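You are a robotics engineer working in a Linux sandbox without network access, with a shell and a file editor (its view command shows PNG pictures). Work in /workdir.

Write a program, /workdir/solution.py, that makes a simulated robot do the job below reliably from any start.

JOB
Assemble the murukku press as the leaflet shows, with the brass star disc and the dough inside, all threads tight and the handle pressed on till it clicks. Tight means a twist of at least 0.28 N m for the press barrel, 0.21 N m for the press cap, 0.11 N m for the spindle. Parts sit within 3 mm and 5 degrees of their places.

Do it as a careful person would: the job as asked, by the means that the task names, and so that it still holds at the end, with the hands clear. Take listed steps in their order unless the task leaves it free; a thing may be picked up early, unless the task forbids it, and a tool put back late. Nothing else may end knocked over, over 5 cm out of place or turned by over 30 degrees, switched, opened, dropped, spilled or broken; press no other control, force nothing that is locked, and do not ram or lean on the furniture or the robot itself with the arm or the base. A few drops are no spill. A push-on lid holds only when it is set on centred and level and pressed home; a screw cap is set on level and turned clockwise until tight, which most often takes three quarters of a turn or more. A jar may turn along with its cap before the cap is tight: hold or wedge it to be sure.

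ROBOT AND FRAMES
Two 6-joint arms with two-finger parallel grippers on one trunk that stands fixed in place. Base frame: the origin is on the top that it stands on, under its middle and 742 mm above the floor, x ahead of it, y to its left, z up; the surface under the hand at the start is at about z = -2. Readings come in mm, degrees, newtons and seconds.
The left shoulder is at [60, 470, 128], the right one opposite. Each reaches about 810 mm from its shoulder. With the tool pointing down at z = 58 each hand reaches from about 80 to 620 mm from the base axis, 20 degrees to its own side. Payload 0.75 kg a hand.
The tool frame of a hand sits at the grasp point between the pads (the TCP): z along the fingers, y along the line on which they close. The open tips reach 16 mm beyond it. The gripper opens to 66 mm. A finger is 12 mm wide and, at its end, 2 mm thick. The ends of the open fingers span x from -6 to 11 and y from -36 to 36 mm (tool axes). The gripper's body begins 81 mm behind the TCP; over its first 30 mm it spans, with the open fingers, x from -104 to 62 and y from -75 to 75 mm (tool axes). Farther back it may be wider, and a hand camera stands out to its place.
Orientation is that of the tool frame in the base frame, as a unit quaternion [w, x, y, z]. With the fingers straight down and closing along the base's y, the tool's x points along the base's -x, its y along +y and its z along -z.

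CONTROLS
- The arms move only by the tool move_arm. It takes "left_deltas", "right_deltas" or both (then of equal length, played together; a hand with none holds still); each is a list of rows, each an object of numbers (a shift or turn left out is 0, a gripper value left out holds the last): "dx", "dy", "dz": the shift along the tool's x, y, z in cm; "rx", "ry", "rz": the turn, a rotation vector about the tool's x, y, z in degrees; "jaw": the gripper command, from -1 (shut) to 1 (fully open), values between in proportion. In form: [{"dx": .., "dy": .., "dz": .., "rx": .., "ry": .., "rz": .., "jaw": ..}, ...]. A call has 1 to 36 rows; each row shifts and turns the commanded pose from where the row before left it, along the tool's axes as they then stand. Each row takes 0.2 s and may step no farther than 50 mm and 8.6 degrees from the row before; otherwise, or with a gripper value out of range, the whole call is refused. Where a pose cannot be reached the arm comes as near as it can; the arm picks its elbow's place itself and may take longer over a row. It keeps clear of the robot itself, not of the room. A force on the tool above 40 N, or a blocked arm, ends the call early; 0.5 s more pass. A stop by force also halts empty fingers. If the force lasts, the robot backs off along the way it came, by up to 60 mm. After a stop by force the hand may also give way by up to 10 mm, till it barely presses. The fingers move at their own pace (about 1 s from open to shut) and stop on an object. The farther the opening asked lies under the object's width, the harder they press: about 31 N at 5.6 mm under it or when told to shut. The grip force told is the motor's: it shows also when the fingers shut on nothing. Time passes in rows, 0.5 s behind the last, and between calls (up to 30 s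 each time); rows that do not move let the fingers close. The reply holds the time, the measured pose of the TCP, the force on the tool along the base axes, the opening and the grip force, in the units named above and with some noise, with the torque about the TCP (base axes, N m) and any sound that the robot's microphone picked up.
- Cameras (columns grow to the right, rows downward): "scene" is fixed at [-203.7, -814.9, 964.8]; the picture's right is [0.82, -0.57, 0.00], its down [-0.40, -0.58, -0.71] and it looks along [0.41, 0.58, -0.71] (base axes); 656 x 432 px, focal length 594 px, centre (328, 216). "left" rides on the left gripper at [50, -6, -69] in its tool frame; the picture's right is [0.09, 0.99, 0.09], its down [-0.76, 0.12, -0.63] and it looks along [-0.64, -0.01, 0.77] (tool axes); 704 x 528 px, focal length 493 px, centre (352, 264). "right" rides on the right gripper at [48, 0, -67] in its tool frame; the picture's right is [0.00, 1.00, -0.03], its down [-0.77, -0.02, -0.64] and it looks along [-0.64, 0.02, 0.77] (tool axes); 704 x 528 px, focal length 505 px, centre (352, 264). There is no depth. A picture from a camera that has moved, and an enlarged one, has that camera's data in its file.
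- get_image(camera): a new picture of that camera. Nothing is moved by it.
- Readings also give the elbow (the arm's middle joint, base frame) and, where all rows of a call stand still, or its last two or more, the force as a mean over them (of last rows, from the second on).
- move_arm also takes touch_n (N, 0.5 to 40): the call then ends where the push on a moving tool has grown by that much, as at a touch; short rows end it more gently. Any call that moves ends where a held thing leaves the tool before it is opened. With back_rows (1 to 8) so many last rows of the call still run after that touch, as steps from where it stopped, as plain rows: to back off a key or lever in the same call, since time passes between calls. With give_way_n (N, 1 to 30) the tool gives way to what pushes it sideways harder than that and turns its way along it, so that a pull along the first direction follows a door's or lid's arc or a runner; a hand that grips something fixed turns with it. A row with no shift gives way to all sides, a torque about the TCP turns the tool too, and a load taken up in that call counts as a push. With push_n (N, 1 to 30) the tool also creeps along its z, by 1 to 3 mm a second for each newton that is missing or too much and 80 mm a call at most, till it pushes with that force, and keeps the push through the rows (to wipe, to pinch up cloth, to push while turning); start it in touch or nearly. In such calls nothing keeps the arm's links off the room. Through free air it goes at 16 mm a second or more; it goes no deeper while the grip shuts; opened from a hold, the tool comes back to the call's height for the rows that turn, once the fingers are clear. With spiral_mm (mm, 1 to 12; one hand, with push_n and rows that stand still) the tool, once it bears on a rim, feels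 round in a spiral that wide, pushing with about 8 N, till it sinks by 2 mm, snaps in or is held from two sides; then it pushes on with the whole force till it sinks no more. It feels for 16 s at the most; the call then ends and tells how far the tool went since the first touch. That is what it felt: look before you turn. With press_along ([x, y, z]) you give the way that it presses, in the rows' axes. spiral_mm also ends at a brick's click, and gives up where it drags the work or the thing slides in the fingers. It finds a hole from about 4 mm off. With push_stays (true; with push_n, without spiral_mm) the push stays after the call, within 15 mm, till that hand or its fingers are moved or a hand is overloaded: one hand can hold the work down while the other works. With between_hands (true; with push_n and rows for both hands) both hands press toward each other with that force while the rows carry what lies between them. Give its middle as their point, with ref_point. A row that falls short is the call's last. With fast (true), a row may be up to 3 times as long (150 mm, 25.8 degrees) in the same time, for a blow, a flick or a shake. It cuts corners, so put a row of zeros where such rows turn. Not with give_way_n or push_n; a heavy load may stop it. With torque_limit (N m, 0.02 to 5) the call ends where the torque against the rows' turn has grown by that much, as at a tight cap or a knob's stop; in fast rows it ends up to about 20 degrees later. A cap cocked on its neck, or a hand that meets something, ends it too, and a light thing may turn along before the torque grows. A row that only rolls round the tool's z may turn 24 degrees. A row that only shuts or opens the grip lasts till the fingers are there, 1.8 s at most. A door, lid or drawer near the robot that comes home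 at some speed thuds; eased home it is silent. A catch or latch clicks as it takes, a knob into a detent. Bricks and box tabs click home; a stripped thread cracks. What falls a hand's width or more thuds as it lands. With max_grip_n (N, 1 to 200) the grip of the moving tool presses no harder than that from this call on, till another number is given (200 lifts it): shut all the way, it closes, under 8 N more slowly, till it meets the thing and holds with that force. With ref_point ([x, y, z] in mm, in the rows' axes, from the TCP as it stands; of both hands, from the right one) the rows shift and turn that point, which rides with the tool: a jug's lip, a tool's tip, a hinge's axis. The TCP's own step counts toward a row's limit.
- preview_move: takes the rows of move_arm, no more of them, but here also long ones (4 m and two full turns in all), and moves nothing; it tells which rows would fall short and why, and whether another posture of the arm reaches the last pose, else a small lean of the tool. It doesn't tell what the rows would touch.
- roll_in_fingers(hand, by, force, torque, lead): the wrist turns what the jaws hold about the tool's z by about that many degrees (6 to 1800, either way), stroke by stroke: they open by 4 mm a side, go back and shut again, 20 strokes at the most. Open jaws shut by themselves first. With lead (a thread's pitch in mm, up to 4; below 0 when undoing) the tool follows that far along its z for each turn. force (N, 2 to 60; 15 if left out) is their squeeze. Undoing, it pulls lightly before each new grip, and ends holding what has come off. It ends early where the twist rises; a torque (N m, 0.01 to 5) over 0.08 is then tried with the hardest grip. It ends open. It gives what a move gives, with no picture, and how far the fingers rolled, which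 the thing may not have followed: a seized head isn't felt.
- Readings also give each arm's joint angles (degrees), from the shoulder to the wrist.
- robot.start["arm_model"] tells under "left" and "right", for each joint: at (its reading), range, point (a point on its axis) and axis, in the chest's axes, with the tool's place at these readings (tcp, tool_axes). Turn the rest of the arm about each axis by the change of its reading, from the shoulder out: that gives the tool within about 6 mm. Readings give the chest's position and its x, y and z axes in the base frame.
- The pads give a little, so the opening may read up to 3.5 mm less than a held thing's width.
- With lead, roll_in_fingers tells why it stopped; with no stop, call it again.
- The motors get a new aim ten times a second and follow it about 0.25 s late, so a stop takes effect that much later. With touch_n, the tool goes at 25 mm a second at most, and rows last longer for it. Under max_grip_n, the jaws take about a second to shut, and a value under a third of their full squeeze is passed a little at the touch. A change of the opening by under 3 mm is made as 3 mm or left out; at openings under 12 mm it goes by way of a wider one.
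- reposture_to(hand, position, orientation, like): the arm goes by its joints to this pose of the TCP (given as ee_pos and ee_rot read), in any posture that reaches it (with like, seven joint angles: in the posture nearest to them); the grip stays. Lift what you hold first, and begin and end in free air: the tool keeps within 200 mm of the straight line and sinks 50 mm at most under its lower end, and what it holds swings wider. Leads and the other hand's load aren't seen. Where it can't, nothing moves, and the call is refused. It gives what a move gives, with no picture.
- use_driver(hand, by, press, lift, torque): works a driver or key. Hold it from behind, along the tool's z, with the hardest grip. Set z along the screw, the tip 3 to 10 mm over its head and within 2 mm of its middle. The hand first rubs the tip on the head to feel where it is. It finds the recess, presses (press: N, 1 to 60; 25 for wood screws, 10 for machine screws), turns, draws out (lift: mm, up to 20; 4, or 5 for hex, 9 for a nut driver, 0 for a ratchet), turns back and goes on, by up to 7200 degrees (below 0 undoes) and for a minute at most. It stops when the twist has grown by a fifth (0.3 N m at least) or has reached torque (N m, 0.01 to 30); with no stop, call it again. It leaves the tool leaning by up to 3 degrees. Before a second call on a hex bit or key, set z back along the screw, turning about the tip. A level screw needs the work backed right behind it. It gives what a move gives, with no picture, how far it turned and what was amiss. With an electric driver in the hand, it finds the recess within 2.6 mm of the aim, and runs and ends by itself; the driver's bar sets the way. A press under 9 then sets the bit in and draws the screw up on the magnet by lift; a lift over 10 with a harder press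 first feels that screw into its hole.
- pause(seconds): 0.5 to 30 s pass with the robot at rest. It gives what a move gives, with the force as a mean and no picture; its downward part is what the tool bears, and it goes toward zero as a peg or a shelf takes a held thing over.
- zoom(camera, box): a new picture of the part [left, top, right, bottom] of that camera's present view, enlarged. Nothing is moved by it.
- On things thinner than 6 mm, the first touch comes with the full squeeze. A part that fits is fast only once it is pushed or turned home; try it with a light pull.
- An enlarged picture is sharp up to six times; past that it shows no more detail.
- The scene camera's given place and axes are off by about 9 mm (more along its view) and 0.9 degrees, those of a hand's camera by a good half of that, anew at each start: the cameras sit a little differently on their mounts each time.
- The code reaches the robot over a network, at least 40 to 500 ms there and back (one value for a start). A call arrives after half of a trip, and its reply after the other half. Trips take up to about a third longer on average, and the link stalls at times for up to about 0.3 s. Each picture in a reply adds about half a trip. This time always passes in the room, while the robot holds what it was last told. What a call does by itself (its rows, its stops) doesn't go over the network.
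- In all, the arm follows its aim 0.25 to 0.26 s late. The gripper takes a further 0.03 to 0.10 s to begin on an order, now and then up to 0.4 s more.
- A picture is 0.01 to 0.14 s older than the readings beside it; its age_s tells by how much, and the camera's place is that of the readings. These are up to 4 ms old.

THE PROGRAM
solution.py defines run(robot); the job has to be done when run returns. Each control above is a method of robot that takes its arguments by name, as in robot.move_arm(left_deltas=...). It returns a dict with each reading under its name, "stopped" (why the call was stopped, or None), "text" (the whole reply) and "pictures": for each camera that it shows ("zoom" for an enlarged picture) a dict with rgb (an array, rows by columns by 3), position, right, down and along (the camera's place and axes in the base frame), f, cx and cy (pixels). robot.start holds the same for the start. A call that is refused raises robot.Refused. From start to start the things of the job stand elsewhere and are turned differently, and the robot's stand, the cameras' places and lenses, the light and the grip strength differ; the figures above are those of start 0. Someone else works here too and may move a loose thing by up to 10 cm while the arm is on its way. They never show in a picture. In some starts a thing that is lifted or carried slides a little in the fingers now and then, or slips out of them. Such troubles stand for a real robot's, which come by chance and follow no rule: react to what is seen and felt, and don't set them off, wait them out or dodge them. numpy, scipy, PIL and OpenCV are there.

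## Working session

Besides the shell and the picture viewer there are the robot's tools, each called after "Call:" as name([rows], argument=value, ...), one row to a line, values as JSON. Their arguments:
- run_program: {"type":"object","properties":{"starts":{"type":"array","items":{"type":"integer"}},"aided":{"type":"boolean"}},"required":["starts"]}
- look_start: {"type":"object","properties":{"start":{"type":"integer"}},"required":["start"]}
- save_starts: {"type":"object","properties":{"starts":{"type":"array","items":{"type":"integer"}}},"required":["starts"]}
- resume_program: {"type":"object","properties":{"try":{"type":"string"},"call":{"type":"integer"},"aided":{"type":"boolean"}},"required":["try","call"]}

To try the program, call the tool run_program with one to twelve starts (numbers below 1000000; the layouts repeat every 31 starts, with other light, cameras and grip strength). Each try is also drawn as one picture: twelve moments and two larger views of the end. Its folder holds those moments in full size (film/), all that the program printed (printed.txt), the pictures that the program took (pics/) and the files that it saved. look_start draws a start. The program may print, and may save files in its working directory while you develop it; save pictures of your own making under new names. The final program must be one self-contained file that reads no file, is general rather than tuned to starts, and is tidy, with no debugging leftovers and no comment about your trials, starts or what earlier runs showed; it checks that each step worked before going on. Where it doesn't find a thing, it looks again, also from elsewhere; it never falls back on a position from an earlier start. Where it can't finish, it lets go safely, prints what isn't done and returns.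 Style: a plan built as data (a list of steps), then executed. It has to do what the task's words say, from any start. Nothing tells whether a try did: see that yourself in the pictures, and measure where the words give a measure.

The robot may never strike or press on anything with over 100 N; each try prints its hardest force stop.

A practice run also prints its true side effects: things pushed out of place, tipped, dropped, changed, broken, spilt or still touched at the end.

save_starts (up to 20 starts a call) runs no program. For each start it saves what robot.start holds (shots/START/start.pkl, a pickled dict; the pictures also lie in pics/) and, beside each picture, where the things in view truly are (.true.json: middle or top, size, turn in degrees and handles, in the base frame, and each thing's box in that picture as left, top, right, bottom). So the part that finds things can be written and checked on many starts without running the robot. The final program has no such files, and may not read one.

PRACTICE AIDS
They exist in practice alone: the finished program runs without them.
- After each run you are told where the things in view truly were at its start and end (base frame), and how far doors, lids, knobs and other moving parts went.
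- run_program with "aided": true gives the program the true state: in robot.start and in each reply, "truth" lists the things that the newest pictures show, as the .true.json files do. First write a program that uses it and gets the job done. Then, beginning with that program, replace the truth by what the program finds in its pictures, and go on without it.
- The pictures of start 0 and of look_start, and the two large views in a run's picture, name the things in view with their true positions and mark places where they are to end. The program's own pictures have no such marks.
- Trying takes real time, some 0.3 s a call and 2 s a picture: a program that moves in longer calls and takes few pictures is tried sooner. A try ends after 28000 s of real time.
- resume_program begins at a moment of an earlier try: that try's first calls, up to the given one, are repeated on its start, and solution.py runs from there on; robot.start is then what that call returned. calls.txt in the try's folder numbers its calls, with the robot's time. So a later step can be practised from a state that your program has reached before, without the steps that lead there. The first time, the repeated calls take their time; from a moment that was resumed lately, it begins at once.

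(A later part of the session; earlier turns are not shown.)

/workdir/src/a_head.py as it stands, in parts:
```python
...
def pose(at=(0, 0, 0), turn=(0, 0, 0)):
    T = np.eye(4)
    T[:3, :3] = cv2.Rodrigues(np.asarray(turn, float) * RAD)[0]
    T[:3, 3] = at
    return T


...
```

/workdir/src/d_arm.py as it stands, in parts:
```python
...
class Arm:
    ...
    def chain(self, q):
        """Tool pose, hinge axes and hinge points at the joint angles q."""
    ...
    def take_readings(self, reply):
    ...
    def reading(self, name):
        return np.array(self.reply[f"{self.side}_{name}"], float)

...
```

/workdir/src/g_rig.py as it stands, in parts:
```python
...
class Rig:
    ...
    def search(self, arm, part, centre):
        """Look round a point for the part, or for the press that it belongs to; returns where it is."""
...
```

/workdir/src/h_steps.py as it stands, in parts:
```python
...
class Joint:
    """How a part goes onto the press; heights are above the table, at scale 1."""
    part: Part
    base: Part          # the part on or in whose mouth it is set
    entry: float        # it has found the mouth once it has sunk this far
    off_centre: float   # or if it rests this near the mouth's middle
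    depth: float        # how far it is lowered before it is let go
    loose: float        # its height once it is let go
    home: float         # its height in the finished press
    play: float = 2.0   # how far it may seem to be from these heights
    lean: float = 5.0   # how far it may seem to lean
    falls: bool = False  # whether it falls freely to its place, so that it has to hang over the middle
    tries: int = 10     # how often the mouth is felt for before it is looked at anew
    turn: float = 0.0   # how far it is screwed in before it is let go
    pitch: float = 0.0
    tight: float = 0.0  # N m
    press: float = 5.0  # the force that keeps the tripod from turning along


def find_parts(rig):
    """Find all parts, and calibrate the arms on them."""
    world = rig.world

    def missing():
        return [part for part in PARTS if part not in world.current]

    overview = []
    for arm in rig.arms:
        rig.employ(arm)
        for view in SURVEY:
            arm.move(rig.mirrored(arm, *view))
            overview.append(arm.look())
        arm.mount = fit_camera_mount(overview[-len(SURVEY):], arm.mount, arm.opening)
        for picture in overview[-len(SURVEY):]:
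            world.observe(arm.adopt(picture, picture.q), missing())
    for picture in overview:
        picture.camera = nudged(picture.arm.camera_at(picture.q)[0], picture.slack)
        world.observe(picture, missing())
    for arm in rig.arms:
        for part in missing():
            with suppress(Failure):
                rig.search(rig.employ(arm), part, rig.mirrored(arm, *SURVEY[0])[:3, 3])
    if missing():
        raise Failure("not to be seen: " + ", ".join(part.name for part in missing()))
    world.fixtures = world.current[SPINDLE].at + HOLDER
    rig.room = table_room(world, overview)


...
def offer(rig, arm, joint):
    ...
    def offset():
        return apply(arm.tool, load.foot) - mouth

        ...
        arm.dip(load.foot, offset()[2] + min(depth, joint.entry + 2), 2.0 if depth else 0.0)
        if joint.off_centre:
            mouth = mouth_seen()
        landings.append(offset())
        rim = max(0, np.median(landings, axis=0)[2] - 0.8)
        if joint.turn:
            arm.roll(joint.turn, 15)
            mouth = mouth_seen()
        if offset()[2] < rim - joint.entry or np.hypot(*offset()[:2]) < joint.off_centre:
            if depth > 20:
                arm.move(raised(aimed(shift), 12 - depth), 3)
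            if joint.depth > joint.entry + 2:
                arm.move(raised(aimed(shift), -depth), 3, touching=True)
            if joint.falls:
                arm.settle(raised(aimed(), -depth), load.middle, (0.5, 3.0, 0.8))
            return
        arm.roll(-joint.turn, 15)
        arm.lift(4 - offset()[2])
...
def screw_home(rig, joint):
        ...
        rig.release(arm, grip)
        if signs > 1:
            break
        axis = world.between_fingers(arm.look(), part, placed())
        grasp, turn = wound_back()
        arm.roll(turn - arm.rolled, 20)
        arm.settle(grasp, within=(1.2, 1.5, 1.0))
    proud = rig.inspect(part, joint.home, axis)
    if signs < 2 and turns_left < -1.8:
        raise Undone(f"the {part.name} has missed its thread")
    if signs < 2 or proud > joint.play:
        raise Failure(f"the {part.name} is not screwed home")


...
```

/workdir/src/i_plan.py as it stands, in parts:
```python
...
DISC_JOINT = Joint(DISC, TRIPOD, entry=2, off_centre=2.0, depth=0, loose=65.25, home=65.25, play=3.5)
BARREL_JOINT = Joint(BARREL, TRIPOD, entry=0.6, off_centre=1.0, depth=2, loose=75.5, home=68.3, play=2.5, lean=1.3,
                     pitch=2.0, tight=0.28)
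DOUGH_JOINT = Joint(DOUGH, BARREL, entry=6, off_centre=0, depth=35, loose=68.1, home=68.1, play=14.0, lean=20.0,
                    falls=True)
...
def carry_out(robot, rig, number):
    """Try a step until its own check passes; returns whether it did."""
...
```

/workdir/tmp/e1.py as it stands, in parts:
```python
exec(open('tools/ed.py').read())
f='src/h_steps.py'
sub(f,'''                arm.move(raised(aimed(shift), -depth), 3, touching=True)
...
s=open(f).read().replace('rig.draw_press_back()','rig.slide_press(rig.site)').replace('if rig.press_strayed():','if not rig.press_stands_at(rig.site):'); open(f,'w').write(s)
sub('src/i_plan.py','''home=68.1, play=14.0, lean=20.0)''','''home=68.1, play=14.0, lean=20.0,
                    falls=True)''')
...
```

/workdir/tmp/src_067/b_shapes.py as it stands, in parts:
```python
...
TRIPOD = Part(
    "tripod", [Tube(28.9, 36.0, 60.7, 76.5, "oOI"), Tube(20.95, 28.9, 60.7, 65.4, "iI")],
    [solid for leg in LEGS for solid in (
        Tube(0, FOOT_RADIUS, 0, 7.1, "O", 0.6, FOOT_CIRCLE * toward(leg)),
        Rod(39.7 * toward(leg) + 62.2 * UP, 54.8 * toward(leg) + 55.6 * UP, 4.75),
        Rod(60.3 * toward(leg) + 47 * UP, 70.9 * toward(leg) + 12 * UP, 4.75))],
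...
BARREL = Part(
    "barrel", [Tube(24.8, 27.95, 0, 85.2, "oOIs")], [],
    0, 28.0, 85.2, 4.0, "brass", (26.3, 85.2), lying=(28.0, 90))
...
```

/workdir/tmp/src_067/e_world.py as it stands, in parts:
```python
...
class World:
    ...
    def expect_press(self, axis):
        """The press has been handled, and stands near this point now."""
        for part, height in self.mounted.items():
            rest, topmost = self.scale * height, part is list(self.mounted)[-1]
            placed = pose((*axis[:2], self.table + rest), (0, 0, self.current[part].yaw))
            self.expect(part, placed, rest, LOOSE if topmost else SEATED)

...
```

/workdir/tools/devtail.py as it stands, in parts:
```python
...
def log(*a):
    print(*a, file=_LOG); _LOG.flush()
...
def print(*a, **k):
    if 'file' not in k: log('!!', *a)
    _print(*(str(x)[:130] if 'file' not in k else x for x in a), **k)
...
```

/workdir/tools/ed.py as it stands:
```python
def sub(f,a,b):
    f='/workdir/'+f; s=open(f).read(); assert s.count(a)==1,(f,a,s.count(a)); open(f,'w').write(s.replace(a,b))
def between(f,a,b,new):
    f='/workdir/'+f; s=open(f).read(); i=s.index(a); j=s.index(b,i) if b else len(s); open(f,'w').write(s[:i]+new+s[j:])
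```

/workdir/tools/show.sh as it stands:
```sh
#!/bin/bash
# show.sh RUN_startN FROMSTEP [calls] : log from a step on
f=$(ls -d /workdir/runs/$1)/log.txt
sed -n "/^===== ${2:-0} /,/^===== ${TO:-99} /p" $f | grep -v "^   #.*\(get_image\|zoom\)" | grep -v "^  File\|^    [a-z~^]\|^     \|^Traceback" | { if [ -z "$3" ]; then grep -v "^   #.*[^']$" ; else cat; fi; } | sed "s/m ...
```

```bash
cd /workdir && W=200 tools/show.sh 068_start110 11 | grep -v "settled\|seen" | head -60; grep -n "STOP" runs/068_start110/log.txt | cut -c1-260; cat src/f_site.py
```

```text
===== 11 set the handle on the spindle
SABOTAGE handle 82 [183.85 -156.94 273.95] lies [186.0, -189.0, 2.0] 0 111
!! set the handle on the spindle: sabotage
 SLIDE [155.52 -82.52 -7.58] [155.52 -12.52 -7.58]
 MOVED press tripod [139.0, -68.0, 33.0] [142.0, -20.0, 33.0] 0
 MOVED dough roll [152.0, -82.0, 95.0] [153.0, -36.0, 96.0] 0
 MOVED press barrel [151.0, -82.0, 110.0] [153.0, -35.0, 110.0] 0
 MOVED press cap [151.0, -82.0, 161.0] [153.0, -35.0, 162.0] 0
 MOVED spindle [151.0, -82.0, 202.0] [153.0, -35.0, 202.0] 0
 MOVED press tripod [142.0, -21.0, 33.0] [143.0, -3.0, 33.0] 0
 MOVED dough roll [153.0, -36.0, 95.0] [154.0, -19.0, 95.0] 0
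 MOVED press barrel [152.0, -36.0, 110.0] [154.0, -19.0, 110.0] 0
 MOVED press cap [152.0, -36.0, 161.0] [154.0, -19.0, 161.0] 0
 MOVED spindle [152.0, -36.0, 202.0] [154.0, -19.0, 202.0] 0
!! set the handle on the spindle: stopped in row 2 (right hand): the force on the tool passed its limit at 48 N (the readings are from after the stop); the commanded pose is now the measured one
 SLIDE [156.14 -15.4 -7.25] [152. -76. -7.29]
 MOVED press tripod [143.0, -3.0, 33.0] [137.0, -27.0, 33.0] 0
 MOVED dough roll [154.0, -19.0, 95.0] [149.0, -42.0, 95.0] 0
 MOVED press barrel [154.0, -19.0, 110.0] [149.0, -42.0, 110.0] 0
 MOVED press cap [154.0, -19.0, 161.0] [149.0, -42.0, 161.0] 0
 MOVED spindle [154.0, -19.0, 202.0] [149.0, -42.0, 202.0] 0
 MOVED star disc [150.0, -83.0, 64.0] [147.0, -42.0, 64.0] 0
 MOVED press tripod [137.0, -27.0, 33.0] [130.0, -51.0, 33.0] 0
 MOVED dough roll [149.0, -42.0, 95.0] [143.0, -65.0, 95.0] 0
 MOVED press barrel [149.0, -42.0, 110.0] [143.0, -65.0, 110.0] 0
 MOVED press cap [149.0, -42.0, 161.0] [143.0, -65.0, 161.0] 0
 MOVED spindle [149.0, -42.0, 202.0] [143.0, -65.0, 202.0] 0
 MOVED star disc [147.0, -42.0, 64.0] [142.0, -65.0, 64.0] 0
!! set the handle on the spindle: stopped in row 2 (right hand): the force on the tool passed its limit at 48 N (the readings are from after the stop); the commanded pose is now the measured one
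!! set the handle on the spindle: stopped in row 2 (right hand): the force on the tool passed its limit at 55 N (the readings are from after the stop); the commanded pose is now the measured one
 MOVED spindle tray [305.0, -294.0, 11.0] [303.0, -290.0, 11.0] 0
 MOVED spindle tray [303.0, -290.0, 11.0] [304.0, -290.0, 23.0] 5
 MOVED spindle tray [304.0, -290.0, 23.0] [263.0, -270.0, 11.0] 0
 LOAD handle foot [4.09 .73 18.89] lean [0.21 -.14] moved [0. . .] q .12 .28 253 vs truth (([54.76, 113.59, 271.99]), 0)
 LOAD handle foot [4.09 .73 18.89] lean [0.21 -.14] moved [0. . .] q .12 .37 253 vs truth (([29.32, 118.18, 275.02]), 0)
 LOAD handle foot [4.09 .73 18.89] lean [0.21 -.14] moved [0. . .] q .12 .39 253 vs truth (([29.3 , 118.19, 265.01]), 0)
 DRIFT [0. .] [0] offset [-.3 -1.59 4.51]
!! set the handle on the spindle: the handle sits askew in the fingers
 MISSED handle 752
== checkpoint miss 752 real 1927 s
 MISSED handle 755
== checkpoint miss 755 real 1937 s
 MISSED handle 757
== checkpoint miss 757 real 1945 s
 MISSED handle 759
== checkpoint miss 759 real 1955 s
 MISSED handle 761
 MISSED handle 763
 MISSED handle 765
 MISSED handle 767
 MISSED handle 769
 MISSED handle 771
 MISSED handle 773
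 MISSED handle 775
 MISSED handle 778
 SLIDE [146.88 -64.45 -7.42] [159.04 4.49 -7.42]
 MOVED press tripod [130.0, -51.0, 33.0] [143.0, 13.0, 33.0] 0
 MOVED dough roll [143.0, -65.0, 95.0] [156.0, -1.0, 95.0] 0
 MOVED press barrel [143.0, -65.0, 110.0] [156.0, -1.0, 110.0] 0
 MOVED press cap [143.0, -65.0, 161.0] [156.0, -1.0, 161.0] 0
387:   #245 t467 move_a {'left_deltas': 2, 'max_grip_n': 4.0} p[294.3, 336.1, 56.5] F[1.2, 2.0, 0.0] M[-0.13, 0.35, -0.15] o42.1 g1.9 STOP:stopped in row 2 (left hand): the held thing left the tool; the commanded pose is now the measured one ['stopped in row 2
963:   #675 t1143 move_a {'right_deltas': 2} p[193.5, -191.2, 23.5] F[0.5, 0.7, 6.2] M[-0.01, -0.11, -0.06] o42.5 g1.5 STOP:stopped in row 2 (right hand): the force on the tool passed its limit at 48 N (the readings are from after the stop); the commanded pose
986:   #688 t1172 move_a {'right_deltas': 14} p[131.0, -128.3, 54.0] F[-0.7, -5.2, -1.2] M[0.2, 0.04, 0.17] o0.0 g23.8 STOP:stopped in row 11 (right hand): the held thing left the tool; the commanded pose is now the measured one ['stops so far: 1, the hardest 
1029:   #716 t1253 move_a {'right_deltas': 2} p[193.7, -191.5, 23.8] F[-3.3, -6.2, 0.5] M[0.17, -0.27, 0.02] o42.1 g0.0 STOP:stopped in row 2 (right hand): the force on the tool passed its limit at 48 N (the readings are from after the stop); the commanded pos
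1041:   #725 t1267 move_a {'right_deltas': 2} p[192.1, -190.0, 24.0] F[-0.4, -1.0, 3.2] M[0.12, -0.12, -0.07] o42.5 g1.7 STOP:stopped in row 2 (right hand): the force on the tool passed its limit at 55 N (the readings are from after the stop); the commanded po


# --------------------------------------------------------- room on the table

GROUND = np.stack(np.meshgrid(np.arange(40, 400, CELL), np.arange(-220, 200, CELL), indexing="ij"), -1)
MAST_BERTH = 155.0      # from the robot's middle to the axis of a turning hand


def feet_of(world):
    return np.array([apply(world.current[TRIPOD].pose, world.scale * FOOT_CIRCLE * toward(leg)) for leg in LEGS])


def room_at(room, points):
    return sample(room, (points[..., :2] - GROUND[0, 0])[..., ::-1] / CELL)


def table_room(world, pictures):
    """For each cell of GROUND, how far the bare table extends round it."""
    points = np.dstack([GROUND, np.full(GROUND.shape[:2], world.table)])
    views, votes = np.zeros((2, *GROUND.shape[:2]))
    for arm in {picture.arm for picture in pictures}:
        own = [(picture, picture.project(points)) for picture in pictures if picture.arm is arm]
        colours = np.log([sample(cv2.blur(picture.rgb.astype(np.float32), (5, 5)), uv) + 1 for picture, uv in own])
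        seen = np.array([picture.shows(uv) for picture, uv in own])
        tints = np.diff(colours, axis=-1)
        bare = np.linalg.norm(tints - np.median(tints[seen], axis=0), axis=-1) < 0.12
        views += seen.sum(0)
        votes += (seen & bare).sum(0)
    bare = votes > 0.3 * views
    for foot in feet_of(world):
        bare |= np.linalg.norm(points - foot, axis=-1) < 2 * FOOT_RADIUS
    return CELL * cv2.distanceTransform(cv2.medianBlur(bare.astype(np.uint8), 5), cv2.DIST_L2, 5)


def best_site(world, room, reaches):
    """The tripod's pose with most room for its feet, its hands and the arms' reaches."""
    sites = GROUND[::2, ::2]

    def distance(point):
        return np.linalg.norm(sites - point[:2], axis=-1)

    margins = [reach - distance(arm.shoulder) for arm, reach in reaches]
    margins += [distance(other.at) - world.scale * (other.part.radius + FOOT_CIRCLE + FOOT_RADIUS)
                for other in world.current.values() if other.part is not TRIPOD]
    margins.append(distance(np.zeros(2)) - MAST_BERTH)
    options = []
    for yaw in range(0, 120, 10):
        feet = [sites + world.scale * FOOT_CIRCLE * toward(yaw + leg)[:2] for leg in LEGS]
        spare = [room_at(room, foot) - world.scale * FOOT_RADIUS for foot in feet]
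        cramp = np.exp(-np.array(margins + spare) / 10).sum(0)
        options.append((cramp.min(), pose((*sites.reshape(-1, 2)[cramp.argmin()], world.table), (0, 0, yaw))))
    return min(options, key=lambda option: option[0])[1]


def refuge(world, room, part):
    """Where the press can slide over bare table to get away from a part that has fallen beside it."""
    at = world.current[part].at
    if not world.mounted or flat_distance(stand := world.current[TRIPOD].at, at) > 150:
        raise Failure(f"there is no room for the hand round the {part.name}")

    def merit(place):
        tracks = np.linspace(feet_of(world), feet_of(world) + place - stand, 8)[2:]
        past_part = np.linalg.norm((tracks - at)[..., :2], axis=-1) - part.radius
        spare = np.minimum(room_at(room, tracks), past_part).min() - 2 * FOOT_RADIUS
        return flat_distance(place, at) + 3 * min(0, spare, flat_distance(place, (0, 0)) - MAST_BERTH)

    return max((stand + 70 * toward(a) for a in range(0, 360, 10)), key=merit)


def spare_place(world, room, site, arm):
    """A bare place on the table, clear of the robot, the site and all parts, that the arm reaches with ease."""
    def distance(point):
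        return np.linalg.norm(GROUND - point[:2], axis=-1)

    taken = [site] + [other.at for other in world.current.values()]
    margins = [distance(point) - FOOT_CIRCLE - FOOT_RADIUS for point in taken]
    inside = np.minimum(GROUND - GROUND[0, 0], GROUND[-1, -1] - GROUND).min(-1)
    margin = np.min(margins + [room, inside, GROUND[..., 0] + 60 - MAST_BERTH], axis=0)
    merit = margin.clip(None, 60) - abs(distance(arm.shoulder) - 0.7 * SPAN) / 10
    return np.r_[GROUND.reshape(-1, 2)[merit.argmax()], world.table]
```

```bash
cd /workdir && cat > dev/sunk.py <<'E'

_msf = make_sure_of
_ONCE = []
def make_sure_of(rig, part):
    if not _ONCE:
        _ONCE.append(1); P = rig.world.current[part]; P.pose = pose(P.at, (0, 0, P.yaw))
    _msf(rig, part)
E
cat tools/build.py; python tools/build.py dev ck='068_start117/ck_*_s3*' stop=5 script=dev/sunk.py
```

```text
import sys,glob
# build.py final | build.py dev [ck=GLOB] [stop=N] [script=FILE]
src=''.join(open(f).read() for f in sorted(glob.glob('/workdir/src/[a-j]_*.py')))
if sys.argv[1]=='final': out=src.rstrip()+'\n'
else:
    o=dict(a.split('=') for a in sys.argv[2:])
    import os,re
    ck={}
    for g in (o['ck'].split(',') if 'ck' in o else []):
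        f=glob.glob('/workdir/runs/'+g)[0]; n=int(re.search(r'ck_(\d+)',f)[1])
        ck[[float(l.split()[1]) for l in open(os.path.dirname(f)+'/calls.txt') if l.split()[0]==str(n)][0]]=f
    out=src+f'\nRESUME={ck!r}\nSTOP={o.get("stop",99)}\n'+open('/workdir/tools/devtail.py').read()+(open(o['script']).read() if 'script' in o else '')
    print(ck)
compile(out,'solution.py','exec');open('/workdir/solution.py','w').write(out)
{442.2: '/workdir/runs/068_start117/ck_0203_s3.pkl'}
```

Call:
resume_program(try="068_start117", call=203, aided=true)

```text
start 117: the program ran to its end; ended at 1530 s after 411 calls; force stops 1, the hardest at 48 N; side effects: none; picture: runs/069_start117/film.png
truly, at the start (base frame, mm): press tripod middle [361.0, -44.0, 29.0], turned -178.0 degrees; star disc middle [317.0, 146.0, 4.0], turned -94.0 degrees; dough roll middle [440.0, 276.0, 24.0], turned -44.0 degrees; press barrel middle [444.0, 189.0, 38.0], turned 0.0 degrees; press cap middle [416.0, -289.0, 8.0], turned 27.0 degrees; spindle middle [391.0, -403.0, 44.0], turned 27.0 degrees; wooden handle middle [276.0, -365.0, 4.0], turned 165.0 degrees; disc tray middle [373.0, 213.0, -3.0], turned -77.0 degrees; noodle disc middle [294.0, 243.0, 4.0], turned -77.0 degrees; spindle tray middle [333.0, -321.0, 8.0], turned -95.0 degrees; murukku press leaflet middle [626.0, -70.0, 123.0], turned -96.0 degrees
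truly, at the end (base frame, mm): press tripod middle [153.0, -89.0, 29.0], turned 148.0 degrees; star disc middle [162.0, -72.0, 59.0], turned -128.0 degrees; dough roll middle [440.0, 276.0, 24.0], turned -44.0 degrees; press barrel middle [163.0, -73.0, 103.0], turned 60.0 degrees; press cap middle [416.0, -289.0, 8.0], turned 27.0 degrees; spindle middle [391.0, -403.0, 44.0], turned 27.0 degrees; wooden handle middle [276.0, -365.0, 4.0], turned 165.0 degrees; noodle disc middle [294.0, 243.0, 4.0], turned -77.0 degrees; disc tray middle [373.0, 213.0, -3.0], turned -77.0 degrees; spindle tray middle [333.0, -321.0, 8.0], turned -95.0 degrees
screw the barrel tight: the barrel has been moved
screw the barrel tight: the barrel no longer stands between the fingers
screw the barrel tight: the barrel has come off
set the barrel into the ring: the right hand has fallen short
set the barrel into the ring: stopped in row 18 (right hand): the force on the tool passed its limit at 48 N (the readings are fro
set the barrel into the ring: the barrel does not sit right
set the barrel into the ring: stopped in row 7 (right hand): the held thing left the tool; the commanded pose is now the measured 
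set the barrel into the ring: the barrel does not sit right
ok 614 calls; real 1169 s
```

```bash
cd /workdir && W=200 tools/show.sh 069_start117 4 | grep -v "settled\|seen\|MISSED\|checkpoint" | cut -c1-190 | head -120
```

```text
===== 4 screw the barrel tight
!! screw the barrel tight: the barrel has been moved
 INSPECT barrel proud .83 tilt 2.5 [158.59 -74.3 67.63] moved [-.13 -.29] vs truth (([5.39, -2.74, 1.59]), 3) tripod yaw 151.0
 MOVED press barrel [155.0, -72.0, 111.0] [148.0, -72.0, 112.0] 11
 STROKE 0 -162..-134 [160.11 -75.4 145.38] [-3.72 .63 -.03] 55.9 m.03 m.02 m.06 m.04 .02
 MOVED press barrel [148.0, -73.0, 112.0] [155.0, -72.0, 110.0] 20
!! screw the barrel tight: the barrel no longer stands between the fingers
!! screw the barrel tight: the barrel has come off
 MOVED press barrel [155.0, -72.0, 110.0] [95.0, -75.0, 40.0] 19
!! set the barrel into the ring: the right hand has fallen short
 MOVED press tripod [148.0, -87.0, 29.0] [151.0, -87.0, 29.0] 0
 MOVED star disc [155.0, -72.0, 59.0] [158.0, -72.0, 59.0] 0
 MOVED press barrel [95.0, -75.0, 40.0] [99.0, -90.0, 41.0] 27
!! set the barrel into the ring: stopped in row 18 (right hand): the force on the tool passed its limit at 48 N (the readings are from after the stop); the commanded pose is now the measured
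 MOVED press barrel [99.0, -90.0, 41.0] [89.0, -69.0, 34.0] 0
 LOAD barrel foot [23.72 .47 74.87] lean [-19.52 -.33] moved [-.08 -.16 -.08] q .99 .99 2 vs truth (([4.3 , -.82, -.55]), 0)
 LOAD barrel foot [24.54 .41 76.47] lean [-19.63 -.3 ] moved [0.82 -.06 1.6 ] q .61 1.0 2 vs truth (([4.55, -2.75, -.26]), 1)
 LOAD barrel foot [24.56 .4 76.46] lean [-19.65 -.29] moved [0.02 -.01 -.01] q 1.0 1.0 2 vs truth (([4.89, -3.79, -.66]), 0)
 DRIFT [0. .] [0] offset [0.11 .95 6.14]
 DIP 8.2 [0.11 -1.79 -5.03]
 LOAD barrel foot [24.56 .39 76.44] lean [-19.65 -.29] moved [-. -. -.02] q 1.0 1.0 2 vs truth (([5.11, -2.91, .32]), 1)
 DRIFT [0. .] [0] offset [0.22 -.85 1.13]
 MOVED press barrel [157.0, -72.0, 111.0] [160.0, -71.0, 110.0] 4
 MOVED press barrel [160.0, -71.0, 110.0] [165.0, -70.0, 108.0] 12
 INSPECT barrel proud -.97 tilt 11.6 [161.82 -75. 65.45] moved [0.13 -.25] vs truth (([5.11, -2.85, 5.57]), 12) tripod yaw 150.0
!! set the barrel into the ring: the barrel does not sit right
 INSPECT barrel proud -.71 tilt 11.6 [161.53 -75.18 65.69] moved [-3.62 -1.19] vs truth (([4.86, -3.05, 5.81]), 12) tripod yaw 150.0
!! set the barrel into the ring: stopped in row 7 (right hand): the held thing left the tool; the commanded pose is now the measured one
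 LOAD barrel foot [67.53 .13 10.61] lean [-57.29 -.09] moved [0.46 .34 -.06] q 1.0 1.0 2 vs truth (([4.03, -4.5 , -6.95]), 89)
 DIP 5.2 [-1.44 -1.16 -4.79]
 MOVED press barrel [287.0, -148.0, 19.0] [287.0, -151.0, 19.0] 90
 LOAD barrel foot [52.07 .28 55.53] lean [-42.63 -.2 ] moved [-.63 -.26 2.32] q .46 .96 2 vs truth (([4.81, -5.97, -.01]), 178)
 DIP 5.8 [-2.42 -1.44 -5.82]
 LOAD barrel foot [23.01 -.09 76.09] lean [-19.2 .21] moved [-.4 .25 .03] q 1.0 1.0 2 vs truth (([4.61, -1.02, .06]), 179)
 LOAD barrel foot [23.01 -.05 76.12] lean [-19.19 .17] moved [-. .04 .03] q 1.0 1.0 2 vs truth (([4.72, -3.25, -.51]), 180)
 LOAD barrel foot [22.97 -.05 76.15] lean [-19.18 .17] moved [-.04 -. .03] q .99 .99 2 vs truth (([5.87, -3.54, -.39]), 180)
 DRIFT [0. .] [0] offset [0.1 1.36 6.36]
 DIP 8.4 [-1.64 -1.82 -5.36]
 LOAD barrel foot [23.06 -.01 76.09] lean [-19.23 .14] moved [0.09 .04 -.06] q .99 .99 2 vs truth (([5.62, -2.86, .27]), 179)
 DRIFT [0. .] [0] offset [-1.61 -.54 1.03]
 LANDED [-1.61 -.54 1.03] next [0. .]
 LOAD barrel foot [23.02 -.03 76.12] lean [-19.22 .15] moved [-.03 -.02 .02] q 1.0 1.0 2 vs truth (([5.21, -2.81, .65]), 179)
 DRIFT [0. .] [0] offset [0.26 .99 5.4 ]
 DIP 7.4 [-1.58 -1.39 -7.65]
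 LOAD barrel foot [23.02 -.06 76.1 ] lean [-19.21 .17] moved [-. -.03 -.02] q .99 .99 2 vs truth (([4.96, -3.56, 1. ]), 179)
 DRIFT [0. .] [0] offset [-1.3 -.41 -2.23]
 MOVED press barrel [159.0, -70.0, 108.0] [159.0, -70.0, 103.0] 180
 INSPECT barrel proud -6.34 tilt .1 [164.56 -73.47 60.07] moved [-.36 .54] vs truth (([5.48, -3.53, .07]), 180) tripod yaw 150.0
!! set the barrel into the ring: the barrel does not sit right
 INSPECT barrel proud -6.05 tilt .1 [164.86 -73.82 60.34] moved [-.19 .21] vs truth (([5.77, -3.86, .34]), 180) tripod yaw 150.0
 LOAD barrel foot [-28.44 -.19 -21.34] lean [40.59 .32] moved [-.06 -.26 -.06] q .97 .97 2 vs truth (([3.63, -4.16, -10.28]), 91)
 DIP 6.0 [-1.39 -1.77 -5.82]
 MOVED press barrel [285.0, -148.0, 19.0] [282.0, -143.0, 19.0] 90
 LOAD barrel foot [52.55 -.38 55.48] lean [-42.67 -.68] moved [-.85 -.3 .59] q .9 .9 2 vs truth (([5.4 , -9.02, .67]), 1)
 DIP 4.1 [-.65 .04 -3.35]
 LOAD barrel foot [24.52 -.04 76.05] lean [-19.42 .07] moved [-.16 -. .13] q .99 .99 2 vs truth (([4.38, -1.58, .45]), 1)
 LOAD barrel foot [25.34 .14 77.81] lean [-19.45 -.08] moved [0.83 .18 1.76] q .33 .99 2 vs truth (([4.71, -3.78, .16]), 1)
 LOAD barrel foot [25.36 .18 77.78] lean [-19.47 -.1 ] moved [0.02 .04 -.04] q 1.0 1.0 2 vs truth (([5.01, -3.09, .74]), 0)
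 DRIFT [0. .] [0] offset [0.08 .79 5.67]
 DIP 7.7 [-.11 -2.09 -5.92]
 LOAD barrel foot [23.95 .02 78.27] lean [-18.32 . ] moved [-1.41 -.15 .5 ] q .99 .99 2 vs truth (([5.31, -2.95, -.2 ]), 0)
 DRIFT [0. .] [0] offset [0.51 .11 -.27]
 INSPECT barrel proud .20 tilt .4 [165.58 -74.54 66.71] moved [0.74 -.57] vs truth (([5.47, -3.29, -.29]), 0) tripod yaw 151.0
 STROKE 0 -160..147 [165.46 -73.7 146.84] [0.08 -.34 -2.34] 55.4 m.02 m.03 m.04 m.01 .07 .07 .08 .12 .05 .09 .14 .07 .07 .09 .09
 BETWEEN barrel [0.14 -.42 .26] q .99 n 142 in tool [-.04 -.24 16.22]
 STROKE 0 -152..155 [166.45 -73.84 144.56] [-.68 -.07 -2.03] 55.1 .07 .12 .12 .08 .10 .10 .11 .05 .01 .09 .08
 BETWEEN barrel [0.21 -.72 -.08] q .99 n 144 in tool [-.47 -.4 15.94]
 STROKE 0 -160..147 [166.62 -74.28 143.8 ] [0.1 -.37 -1.67] 55.1 .08 .06 .10 .08 .09 .11 .07 .11 .13 .13 .04
 BETWEEN barrel [0.31 -.66 .2 ] q .99 n 145 in tool [-.79 -.32 16.98]
 STROKE 2 -153..126 [166.24 -75.94 142.12] [2.43 -1.4 -2.2 ] 56.2 .13 .14 .09 .12 .04 .10 .04 .06 .10 .41 m.44
 INSPECT barrel proud 1.12 tilt .1 [168.49 -76.39 60.37] moved [1.06 .3 ] vs truth (([5.43, -3.45, .37]), 0) tripod yaw 148.0
!! ok 614 calls; real 1169 s
```

```bash
cd /workdir && cat > tools/land.py <<'E'
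import re,glob,sys,numpy as np
step=int(sys.argv[1])
def nums(s): return [float(x) if re.search(r'\d',x) else 0. for x in s.split()]
for f in sorted(g for p in sys.argv[2:] for g in glob.glob(f'/workdir/runs/{p}*/log.txt')):
    cur=None; out=[]; dip=False
    for l in open(f):
        if l.startswith('====='): cur=int(l.split()[1])
        if cur!=step and not (cur==step+1 and 'INSPECT' in l): continue
        if 'DIP' in l: dip=True
        m=re.search(r'DRIFT .*offset \[(.*?)\]',l)
        if m and dip: out.append('(%.1f %.1f|%.1f)'%tuple(nums(m[1]))); dip=False
        m=re.search(r'INSPECT .* proud (\S+) tilt (\S+) .*vs truth \(array\(\[(.*?)\]\), (\d+)\)',l)
        if m: out.append(('-> p%.1f t%s' if cur==step else '|| p%.1f t%s')%(float(m[1]),m[4])); 
        if m and cur!=step: break
    print(f.split('/')[-2][1:].replace('start',''),' '.join(out))
E
python tools/land.py 3 051 057 061 062 068
```

```text
51_39 (0.2 0.2|-1.4) -> p-0.3 t0 || p1.2 t0
51_40 (0.8 -0.8|0.7) (0.8 -1.1|0.4) (-0.4 -0.9|-2.0) -> p-0.4 t0 || p1.0 t0
51_41 (-0.1 0.1|-1.9) -> p0.2 t0 || p0.5 t0
51_42 (0.0 -1.0|0.6) (-0.1 -0.0|-0.1) -> p2.6 t0 -> p3.1 t0 (0.5 0.3|-0.2) -> p0.7 t0 || p0.7 t0
51_43 (-0.1 0.1|-2.1) -> p-2.0 t0 || p0.2 t0
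51_44 (-0.2 0.5|0.1) -> p0.7 t0 || p0.8 t0
51_45 (-0.3 0.6|-1.6) -> p-0.6 t0 || p0.5 t0
51_46 (0.3 -0.3|-0.3) -> p0.4 t0 || p0.9 t0
51_47 (0.0 0.3|-0.1) -> p0.9 t0 || p0.9 t0
51_48 (1.3 0.4|0.5) (0.9 1.1|0.5) (0.3 0.5|-1.9) -> p0.2 t0 || p1.2 t0
51_49 (0.2 -0.1|-0.6) -> p0.7 t0 || p1.0 t0
51_50 (0.6 -0.0|-1.4) -> p0.8 t0 || p0.6 t0
57_53 (-0.2 -0.1|-1.3) -> p0.2 t0 || p1.1 t0
57_57 (-0.3 1.1|0.1) (-0.2 1.2|0.3) (-0.2 1.1|-0.1) (-0.1 -0.2|0.0) -> p1.0 t0 || p1.4 t0
57_60 (-0.5 -1.6|1.0) (-0.2 -0.6|-1.7) -> p-0.9 t0 || p1.0 t0
57_61 (0.0 -1.0|7.0) (0.5 -0.8|0.0) -> p-6.3 t180 || p0.4 t180
57_63 (0.0 0.0|-1.5) -> p-0.8 t0 || p0.3 t0
57_64 (-0.2 -1.0|1.0) (-0.5 0.3|-1.3) -> p0.6 t0 || p0.5 t0
57_65 (-0.2 1.6|0.6) (0.7 -0.7|-1.8) -> p-0.7 t0 || p0.9 t0
57_66 (0.8 -0.6|-0.9) -> p0.7 t0 || p0.5 t0
57_67 (-0.1 -1.8|0.6) (0.2 -0.1|-2.4) -> p-1.3 t0 || p0.1 t0
57_68 (-0.4 -1.1|5.8) (0.3 -1.6|6.0) (0.1 -0.6|6.0) -> p-0.1 t15 -> p0.6 t15 (-0.9 0.2|-1.1) -> p-0.4 t0 || p0.8 t0
57_69 (0.1 -0.0|-1.7) -> p0.2 t0 || p1.2 t0
57_70 (0.5 -1.2|0.9) (0.7 -0.6|-1.1) -> p-0.5 t0 || p0.9 t0
61_74 (0.5 -0.5|5.4) (-0.1 -0.1|-1.7) -> p-1.7 t0 || p0.5 t0
61_75 (-0.2 -0.7|4.7) (0.1 -0.5|-0.1) -> p0.7 t0 || p0.8 t0
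61_76 (0.5 0.3|6.2) (0.1 -0.2|-1.8) -> p-0.9 t0 || p0.9 t0
61_79 (-0.1 0.1|-1.9) -> p-0.7 t0 || p0.7 t0
61_81 
61_82 (0.3 0.1|-1.7) -> p-0.3 t0 || p0.6 t0
61_83 (-0.1 0.2|6.4) (-1.4 -0.9|-3.3) -> p-7.0 t180 -> p-7.2 t180 (0.5 1.2|6.8) (0.1 0.5|0.3) -> p0.9 t0 || p0.2 t0
61_84 (0.3 0.0|5.4) (1.5 -1.1|-1.5) -> p0.2 t0 || p1.0 t0
62_84 (0.2 0.1|-1.1) -> p0.5 t0 || p0.9 t0
62_85 (0.2 -0.3|-0.5) -> p0.7 t0 || p1.2 t0
62_86 (1.2 -3.1|1.1) (-1.4 -2.0|-0.7) -> p-0.1 t0 || p0.6 t0
62_87 (0.3 -2.3|0.8) (-0.1 -0.1|-1.7) -> p0.3 t0 || p1.2 t0
62_88 (-0.1 0.3|-0.1) -> p1.0 t0 || p1.1 t0
62_89 (0.1 -0.1|-2.2) -> p-1.4 t0 || p0.7 t0
62_90 (0.0 -1.8|0.9) (-0.9 -1.0|1.0) (-1.0 -1.5|0.8) (1.2 -0.6|0.9) (-0.3 -0.2|-2.4) -> p-0.8 t0 || p0.8 t0
62_91 (0.2 -0.4|-1.0) -> p-0.4 t0 || p0.8 t0
62_92 (-0.1 0.1|-0.4) -> p0.9 t0 || p0.5 t0
62_93 (-0.1 0.2|-1.2) -> p-0.9 t0 || p0.8 t0
62_94 (0.3 -0.9|-1.4) -> p-1.5 t0 || p0.2 t0
62_95 (2.4 -2.5|0.9) (0.2 0.1|-1.5) -> p-0.2 t0 || p1.2 t0
68_108 (-0.3 -0.4|-0.7) -> p-0.2 t0 || p0.7 t0
68_109 (-0.1 -0.0|-0.3) -> p0.5 t0 || p0.8 t0
68_110 (-0.1 0.6|-1.7) -> p-0.9 t0 || p0.7 t0
68_111 
68_112 (0.0 0.0|-2.4) -> p-1.1 t0 || p-0.1 t0
68_113 (-0.1 -0.4|-1.6) -> p-0.6 t0 || p0.9 t0
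68_114 (1.4 -1.1|-0.2) (1.1 -0.8|-0.2) (1.6 -1.1|-0.3) (1.7 -1.3|-0.3) (0.3 1.0|0.6) (0.3 2.1|0.6) (0.5 0.8|0.5) -> p1.0 t1 || p0.7 t0
68_115 (0.6 -1.2|0.9) (0.6 1.0|-1.1) -> p0.3 t0 || p1.1 t0
68_116 (0.2 0.1|-0.2) -> p0.7 t0 || p1.0 t0
68_117 (1.2 -0.4|-0.3) (1.5 -0.3|-0.5) (-0.0 -2.7|0.8) (2.7 -0.9|-0.4) (0.3 -0.8|0.8) -> p0.8 t3 || p-6.9 t0
```

```bash
cd /workdir && python tools/land.py 2 057 062 068 | cut -c1-90 | paste - - ; python tools/land.py 7 051 057 061 062 068 | cut -c1-150 | paste - -
```

```text
57_53 (0.1 -0.1|6.9) (0.5 -0.3|3.1) -> p1.8 t0 || p0.2 t0	57_57 (0.6 -0.7|6.7) (0.6 0.1|2.2) -> p1.3 t0 || p1.0 t0
57_60 (-0.4 -0.1|6.4) (0.9 -1.1|1.7) -> p1.3 t0 || p-0.9 t0	57_61 (0.0 -1.1|7.3) (-0.5 -1.4|1.4) -> p1.0 t0 || p-6.3 t180
57_63 (0.2 -0.5|4.0) (0.6 -1.0|4.2) -> p0.7 t0 || p-0.8 t0	57_64 (0.2 -0.2|4.3) (0.5 0.3|2.5) -> p0.6 t0 || p0.6 t0
57_65 (-0.1 -0.4|6.0) (0.6 0.1|2.9) -> p1.1 t0 || p-0.7 t0	57_66 (-0.1 0.1|6.1) (0.7 1.2|2.3) -> p1.1 t0 || p0.7 t0
57_67 (-0.2 0.1|7.5) (-0.2 0.3|3.8) -> p0.8 t0 || p-1.3 t0	57_68 (-0.3 -0.5|4.7) (-0.6 -0.9|4.8) -> p1.2 t0 || p-0.1 t15
57_69 (1.1 -0.8|6.0) (0.1 0.5|1.7) -> p1.5 t0 || p0.2 t0	57_70 (0.4 -0.3|4.8) (0.8 0.1|4.3) -> p1.3 t0 || p-0.5 t0
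62_84 (0.0 0.3|6.1) (0.2 -0.6|5.7) -> p1.5 t0 || p0.5 t0	62_85 (0.3 -0.8|6.6) (0.4 -1.3|3.2) -> p1.0 t0 || p0.7 t0
62_86 (0.1 -0.5|5.3) (0.7 -0.9|2.5) -> p0.7 t0 || p-0.1 t0	62_87 (-0.1 -0.5|5.9) (0.3 -1.2|2.8) -> p1.7 t0 || p0.3 t0
62_88 (-0.1 -0.6|6.3) (-0.4 -1.3|3.9) -> p1.5 t0 || p1.0 t0	62_89 (-0.5 -0.2|6.9) (-0.5 -0.5|5.2) -> p1.0 t0 || p-1.4 t0
62_90 (0.1 0.0|4.2) (0.1 -0.5|4.3) -> p0.7 t0 || p-0.8 t0	62_91 (-0.1 0.1|6.2) (0.2 -1.0|3.2) -> p1.1 t0 || p-0.4 t0
62_92 (-0.3 -0.2|5.4) (0.7 -0.5|3.9) -> p0.9 t0 || p0.9 t0	62_93 (0.0 -1.4|6.9) (-0.7 -0.8|2.7) -> p1.4 t0 || p-0.9 t0
62_94 (0.2 -0.2|7.3) (0.0 0.1|3.7) -> p0.3 t0 || p-1.5 t0	62_95 (-0.3 0.1|6.5) (-1.0 0.7|1.1) -> p1.8 t0 || p-0.2 t0
68_108 (0.5 0.5|5.2) (-0.4 -0.4|0.5) -> p0.8 t0 || p-0.2 t0	68_109 (-0.5 -0.0|5.5) (0.0 -0.0|1.9) -> p0.8 t0 || p0.5 t0
68_110 (-0.0 -1.0|6.8) (-0.2 -0.2|0.6) -> p0.9 t0 || p-0.9 t0	68_111 
68_112 (0.1 -0.7|5.4) (0.2 0.0|3.0) -> p0.8 t0 || p-1.1 t0	68_113 (-0.1 -0.4|4.9) (0.6 -0.8|4.2) -> p1.8 t0 || p-0.6 t0
68_114 (0.1 0.2|6.3) (1.1 0.1|4.4) -> p0.9 t0 || p1.0 t1	68_115 (-0.3 -0.2|5.5) (-0.0 -0.4|2.4) -> p1.3 t0 || p0.3 t0
68_116 (0.3 0.1|4.3) (0.5 -0.8|4.5) -> p1.5 t0 || p0.7 t0	68_117 (0.2 -1.0|6.8) (0.0 0.5|2.1) -> p1.1 t0 || p0.8 t3
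51_39 (0.1 -0.9|0.7) -> p0.4 t0 || p0.5 t0	51_40 (1.0 -1.7|-1.5) (-0.8 -1.0|-1.1) -> p-0.4 t0 || p0.8 t0
51_41 (1.0 -2.5|-0.6) (-1.5 -0.8|-1.7) (-0.8 -0.5|-0.3) -> p-0.1 t0 || p-0.3 t0	51_42 (-0.0 -0.9|0.2) -> p2.3 t0 -> p1.8 t0 || p0.3 t0
51_43 (-0.6 -0.2|-1.6) -> p-0.9 t0 || p-0.7 t0	51_44 
51_45 (0.6 -0.7|1.1) -> p0.6 t0 || p0.3 t0	51_46 (0.8 -1.1|1.3) -> p0.7 t0 || p0.3 t0
51_47 (1.5 0.3|0.3) -> p2.6 t0 -> p2.2 t0 (0.0 -0.2|0.5) -> p2.3 t0 -> p1.9 t0 || p1.1 t0	51_48 (-0.0 -0.3|-1.2) -> p0.5 t0 || p0.6 t0
51_49 (0.7 -0.0|-0.4) -> p1.5 t0 || p0.5 t0	51_50 (-0.1 -0.2|-1.0) -> p-1.2 t0 || p-0.4 t0
57_53 (-0.2 -0.7|-0.5) -> p-0.1 t0 || p0.6 t0	57_57 (0.3 -0.6|0.1) -> p0.7 t0 || p0.3 t0
57_60 (-0.3 -0.4|-1.3) -> p-0.2 t0 || p0.5 t0	57_61 
57_63 (-0.2 -0.1|0.1) -> p0.3 t0 || p-1.3 t0	57_64 (-0.1 -0.3|-0.6) -> p0.4 t0 || p-0.0 t0
57_65 (0.2 -0.5|-0.1) -> p-0.2 t0 || p-0.0 t0	57_66 (0.5 0.1|-0.6) -> p-0.0 t0 || p-0.1 t0
57_67 (-0.2 -0.6|-0.2) -> p-0.4 t0 || p-0.5 t0	57_68 (-0.1 0.0|-1.3) -> p-0.7 t0 || p-0.5 t0
57_69 (-0.1 -0.2|-0.3) -> p0.4 t0 || p0.3 t0	57_70 (-0.2 -0.2|-1.4) -> p0.1 t0 || p-0.3 t0
61_74 (-0.2 -0.3|-0.6) -> p-0.6 t0 || p0.0 t0	61_75 (0.2 -0.3|-0.4) -> p1.0 t0 || p-0.7 t0
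61_76 (0.1 -0.4|-0.8) -> p0.1 t0 || p-0.1 t0	61_79 (-0.2 -0.6|-1.2) -> p0.3 t0 || p-0.8 t0
61_81 	61_82 (0.6 -1.1|0.3) -> p0.2 t0 || p0.4 t0
61_83 (0.6 -0.9|-0.0) -> p1.7 t0 || p0.5 t0	61_84 
62_84 (-0.0 0.1|0.2) -> p0.6 t0 || p-0.1 t0	62_85 (0.6 -0.2|0.7) -> p1.2 t0 || p0.2 t0
62_86 (-0.1 -0.7|0.1) -> p0.8 t0 || p0.1 t0	62_87 (0.6 0.2|-1.4) -> p-0.1 t0 || p0.2 t0
62_88 (-0.2 -0.3|0.1) -> p1.5 t0 || p0.1 t0	62_89 (-0.2 -0.7|-0.0) -> p-0.5 t0 || p-0.7 t0
62_90 (0.0 -0.2|0.0) -> p-0.4 t0 || p0.3 t0	62_91 (-0.3 0.0|-1.0) -> p0.1 t0 || p0.6 t0
62_92 (0.2 -0.4|0.1) -> p1.0 t0 || p-0.7 t0	62_93 (0.9 0.1|-2.1) -> p-0.5 t0 || p-0.1 t0
62_94 (0.3 -0.7|-1.0) -> p-0.6 t0 || p-0.9 t0	62_95 (-0.3 -0.5|-1.0) -> p0.6 t0 || p-0.4 t0
68_108 (0.1 -0.4|2.8) -> p0.9 t0 || p0.0 t0	68_109 (0.3 -0.6|0.3) -> p1.3 t0 || p-0.2 t0
68_110 (0.2 -0.1|-0.2) -> p-0.1 t0 || p-0.3 t0	68_111 
68_112 (0.5 0.4|-1.8) -> p-0.9 t0 || p-0.4 t0	68_113 (-0.3 -0.3|0.9) -> p0.1 t0 || p0.1 t0
68_114 (-0.1 -0.2|1.2) -> p0.9 t0 || p-1.5 t0	68_115 
68_116 	68_117 
```

```bash
cd /workdir && python - <<'E'
exec(open('tools/ed.py').read())
between('src/h_steps.py','    part: Part\n    base: Part','\n\ndef find_parts','''    part: Part
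    base: Part              # the part on or in whose mouth it is set
    entry: float            # it has found the mouth once it has sunk this far,
    off_centre: float       # or if it rests this near the mouth's middle
    depth: float            # how far it is lowered before it is let go
    loose: float            # its height once it is let go
    home: float             # its height in the finished press
    taper: float = 0.0      # by how much off_centre shrinks for each mm that the part rests too high
    play: float = 2.0       # how far it may seem to be from its heights
    lean: float = 5.0       # how far it may seem to lean
    falls: bool = False     # whether it falls freely to its place, so that it has to hang over the middle
    tries: int = 10         # how often the mouth is felt for before it is looked at anew
    turn: float = 0.0       # how far it is screwed in before it is let go
    pitch: float = 0.0
    tight: float = 0.0      # N m
    press: float = 5.0      # the force that keeps the tripod from turning along
''')
sub('src/h_steps.py','''        if offset()[2] < rim - joint.entry or np.hypot(*offset()[:2]) < joint.off_centre:
''','''        proud = offset()[2] - rim
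        if proud < -joint.entry or np.hypot(*offset()[:2]) < joint.off_centre - joint.taper * proud:
''')
between('src/i_plan.py','BARREL_JOINT =','DOUGH_JOINT','''BARREL_JOINT = Joint(BARREL, TRIPOD, entry=0.3, off_centre=1.4, depth=2, loose=75.5, home=68.3, taper=2.0, play=2.5,
                     lean=1.8, pitch=2.0, tight=0.28)
''')
E
grep -n "INSPECT barrel" runs/068_start114/log.txt runs/068_start112/log.txt | cut -c1-200; TO=5 tools/show.sh 068_start112 4 | grep -v "settled\|seen" | head -20; sed -n 1,22p src/i_plan.py
```

```text
runs/068_start114/log.txt:339:  INSPECT barrel proud 0.97 tilt 1.5 [147.87 -76.25  74.56] moved [0.77 1.2 ] vs truth (array([0.36, 0.78, 1.55]), 1) tripod yaw 139.0
runs/068_start114/log.txt:476:  INSPECT barrel proud 0.66 tilt 0.1 [150.55 -81.57  66.52] moved [-0.06 -0.04] vs truth (array([0.56, 0.48, 1.52]), 0) tripod yaw 137.0
runs/068_start112/log.txt:284:  INSPECT barrel proud -1.10 tilt 0.2 [167.47 -69.01  61.78] moved [-0.05 -0.69] vs truth (array([-3.63,  1.15,  0.78]), 0) tripod yaw 177.0
runs/068_start112/log.txt:377:  INSPECT barrel proud -0.08 tilt 0.2 [166.9  -74.99  56.48] moved [-0.57 -5.98] vs truth (array([-4.14,  0.91,  0.48]), 0) tripod yaw 158.0
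runs/068_start112/log.txt:403:  INSPECT barrel proud 0.57 tilt 0.2 [165.52 -76.93  56.6 ] moved [-0.66 -1.07] vs truth (array([-3.58,  0.97,  0.6 ]), 0) tripod yaw 149.0
===== 4 screw the barrel tight
 STROKE 0 -159..148 [166.48 -69.28 135.29] [0.44 -2.36 -2.32] 52.4 m.06 m.06 m.05 m.07 .09 .06 .05 .03 .00 .02 .04 .05 .10 .09 .11
 BETWEEN barrel [-.18 -.25 -.74] q .98 n 168 in tool [1.25 .05 14.19]
 STROKE 0 -152..155 [166.13 -70.42 135.25] [0.09 .1 -2.36] 51.7 .06 .03 .06 .03 .08 .06 .06 .07 .06 .06 .02
 BETWEEN barrel [-.08 -.38 -.67] q .99 n 170 in tool [-.14 -.08 15.69]
 MOVED press tripod [168.0, -89.0, 27.0] [165.0, -91.0, 27.0] 0
 STROKE 1 -159..154 [165.98 -71.13 134.18] [0.13 -.63 -5.38] 52.2 .03 .01 .02 .07 .10 .07 .11 .03 .00 .09 .47 m.40 .27
!! screw the barrel tight: the barrel no longer stands between the fingers
 INSPECT barrel proud -.08 tilt .2 [166.9 -74.99 56.48] moved [-.57 -5.98] vs truth (([-4.14, .91, .48]), 0) tripod yaw 158.0
 MOVED press tripod [164.0, -92.0, 27.0] [161.0, -93.0, 27.0] 0
 STROKE 2 -161..-135 [166.56 -75.41 132.1 ] [-.69 -.98 -2.97] 52.2 m.05 m.02 m.01 m-.02 .50
 INSPECT barrel proud .57 tilt .2 [165.52 -76.93 56.6 ] moved [-.66 -1.07] vs truth (([-3.58, .97, .6 ]), 0) tripod yaw 149.0
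== checkpoint s4 263 real 799 s
===== 5 put the dough into the barrel


# ---------------------------------------------------------------------- plan

DISC_JOINT = Joint(DISC, TRIPOD, entry=2, off_centre=2.0, depth=0, loose=65.25, home=65.25, play=3.5)
BARREL_JOINT = Joint(BARREL, TRIPOD, entry=0.3, off_centre=1.4, depth=2, loose=75.5, home=68.3, taper=2.0, play=2.5,
                     lean=1.8, pitch=2.0, tight=0.28)
DOUGH_JOINT = Joint(DOUGH, BARREL, entry=6, off_centre=0, depth=35, loose=68.1, home=68.1, play=14.0, lean=20.0,
                    falls=True)
PISTON_JOINT = Joint(PISTON, BARREL, entry=4, off_centre=0, depth=24, loose=128.0, home=128.0, play=4.0)
CAP_JOINT = Joint(CAP, BARREL, entry=2, off_centre=1.5, depth=0.5, loose=153.0, home=147.5, lean=2.0, tries=1,
                  pitch=2.0, tight=0.21)
SPINDLE_JOINT = Joint(SPINDLE, CAP, entry=2.5, off_centre=0, depth=3.5, loose=170.5, home=150.3, play=3.0,
                      turn=310, pitch=5.0, tight=0.11, press=7.5)
HANDLE_JOINT = Joint(HANDLE, SPINDLE, entry=3, off_centre=0, depth=9, loose=236.5, home=235.3, play=4.0, lean=8.0)

PLAN = [
    ("find the parts", find_parts),
    ("stand the tripod within reach", stand_tripod, (BARREL_JOINT, HANDLE_JOINT)),
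    ("lay the star disc into the ring", set_on, DISC_JOINT),
    ("set the barrel into the ring", set_on, BARREL_JOINT),
    ("screw the barrel tight", screw_home, BARREL_JOINT),
```

```bash
cd /workdir && python - <<'E'
exec(open('tools/ed.py').read())
sub('src/h_steps.py','if signs < 2 and turns_left < -1.8','if not signs and turns_left < -1.8')
E
cat > dev/sunk.py <<'E'

def script(rig):
    arm = rig.right
    arm.take_readings(arm.robot.pause(seconds=0.5))
    arm.robot.reposture_to(hand=arm.side, position=arm.reading("ee_pos").tolist(), orientation=arm.reading("ee_rot").tolist(), like=arm.reading("joint angles").tolist())
    arm.aim, arm.commanded, arm.drive = arm.q.copy(), arm.chain(arm.q)[0], np.zeros(6)
    arm.take_readings(arm.robot.pause(seconds=0.5))
    rig.world.expect_press(rig.world.current[BARREL].at)
    print(carry_out(arm.robot, rig, 4))
E
python tools/build.py dev ck='068_start117/ck_*_s3*' stop=5 script=dev/sunk.py
```

```text
{442.2: '/workdir/runs/068_start117/ck_0203_s3.pkl'}
```

Call:
resume_program(try="068_start117", call=230, aided=true)

```text
start 117: the program ran to its end; ended at 825 s after 208 calls; force stops 0; side effects: none; picture: runs/070_start117/film.png
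truly, at the start (base frame, mm): press tripod middle [361.0, -44.0, 29.0], turned -178.0 degrees; star disc middle [317.0, 146.0, 4.0], turned -94.0 degrees; dough roll middle [440.0, 276.0, 24.0], turned -44.0 degrees; press barrel middle [444.0, 189.0, 38.0], turned 0.0 degrees; press cap middle [416.0, -289.0, 8.0], turned 27.0 degrees; spindle middle [391.0, -403.0, 44.0], turned 27.0 degrees; wooden handle middle [276.0, -365.0, 4.0], turned 165.0 degrees; disc tray middle [373.0, 213.0, -3.0], turned -77.0 degrees; noodle disc middle [294.0, 243.0, 4.0], turned -77.0 degrees; spindle tray middle [333.0, -321.0, 8.0], turned -95.0 degrees; murukku press leaflet middle [626.0, -70.0, 123.0], turned -96.0 degrees
truly, at the end (base frame, mm): press tripod middle [140.0, -98.0, 29.0], turned 124.0 degrees; star disc middle [155.0, -87.0, 59.0], turned -162.0 degrees; dough roll middle [440.0, 276.0, 24.0], turned -44.0 degrees; press barrel middle [155.0, -88.0, 103.0], turned -10.0 degrees; press cap middle [416.0, -289.0, 8.0], turned 27.0 degrees; spindle middle [391.0, -403.0, 44.0], turned 27.0 degrees; wooden handle middle [276.0, -365.0, 4.0], turned 165.0 degrees; noodle disc middle [294.0, 243.0, 4.0], turned -77.0 degrees; disc tray middle [373.0, 213.0, -3.0], turned -77.0 degrees; spindle tray middle [333.0, -321.0, 8.0], turned -95.0 degrees
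screw the barrel tight: the barrel has missed its thread
True
```

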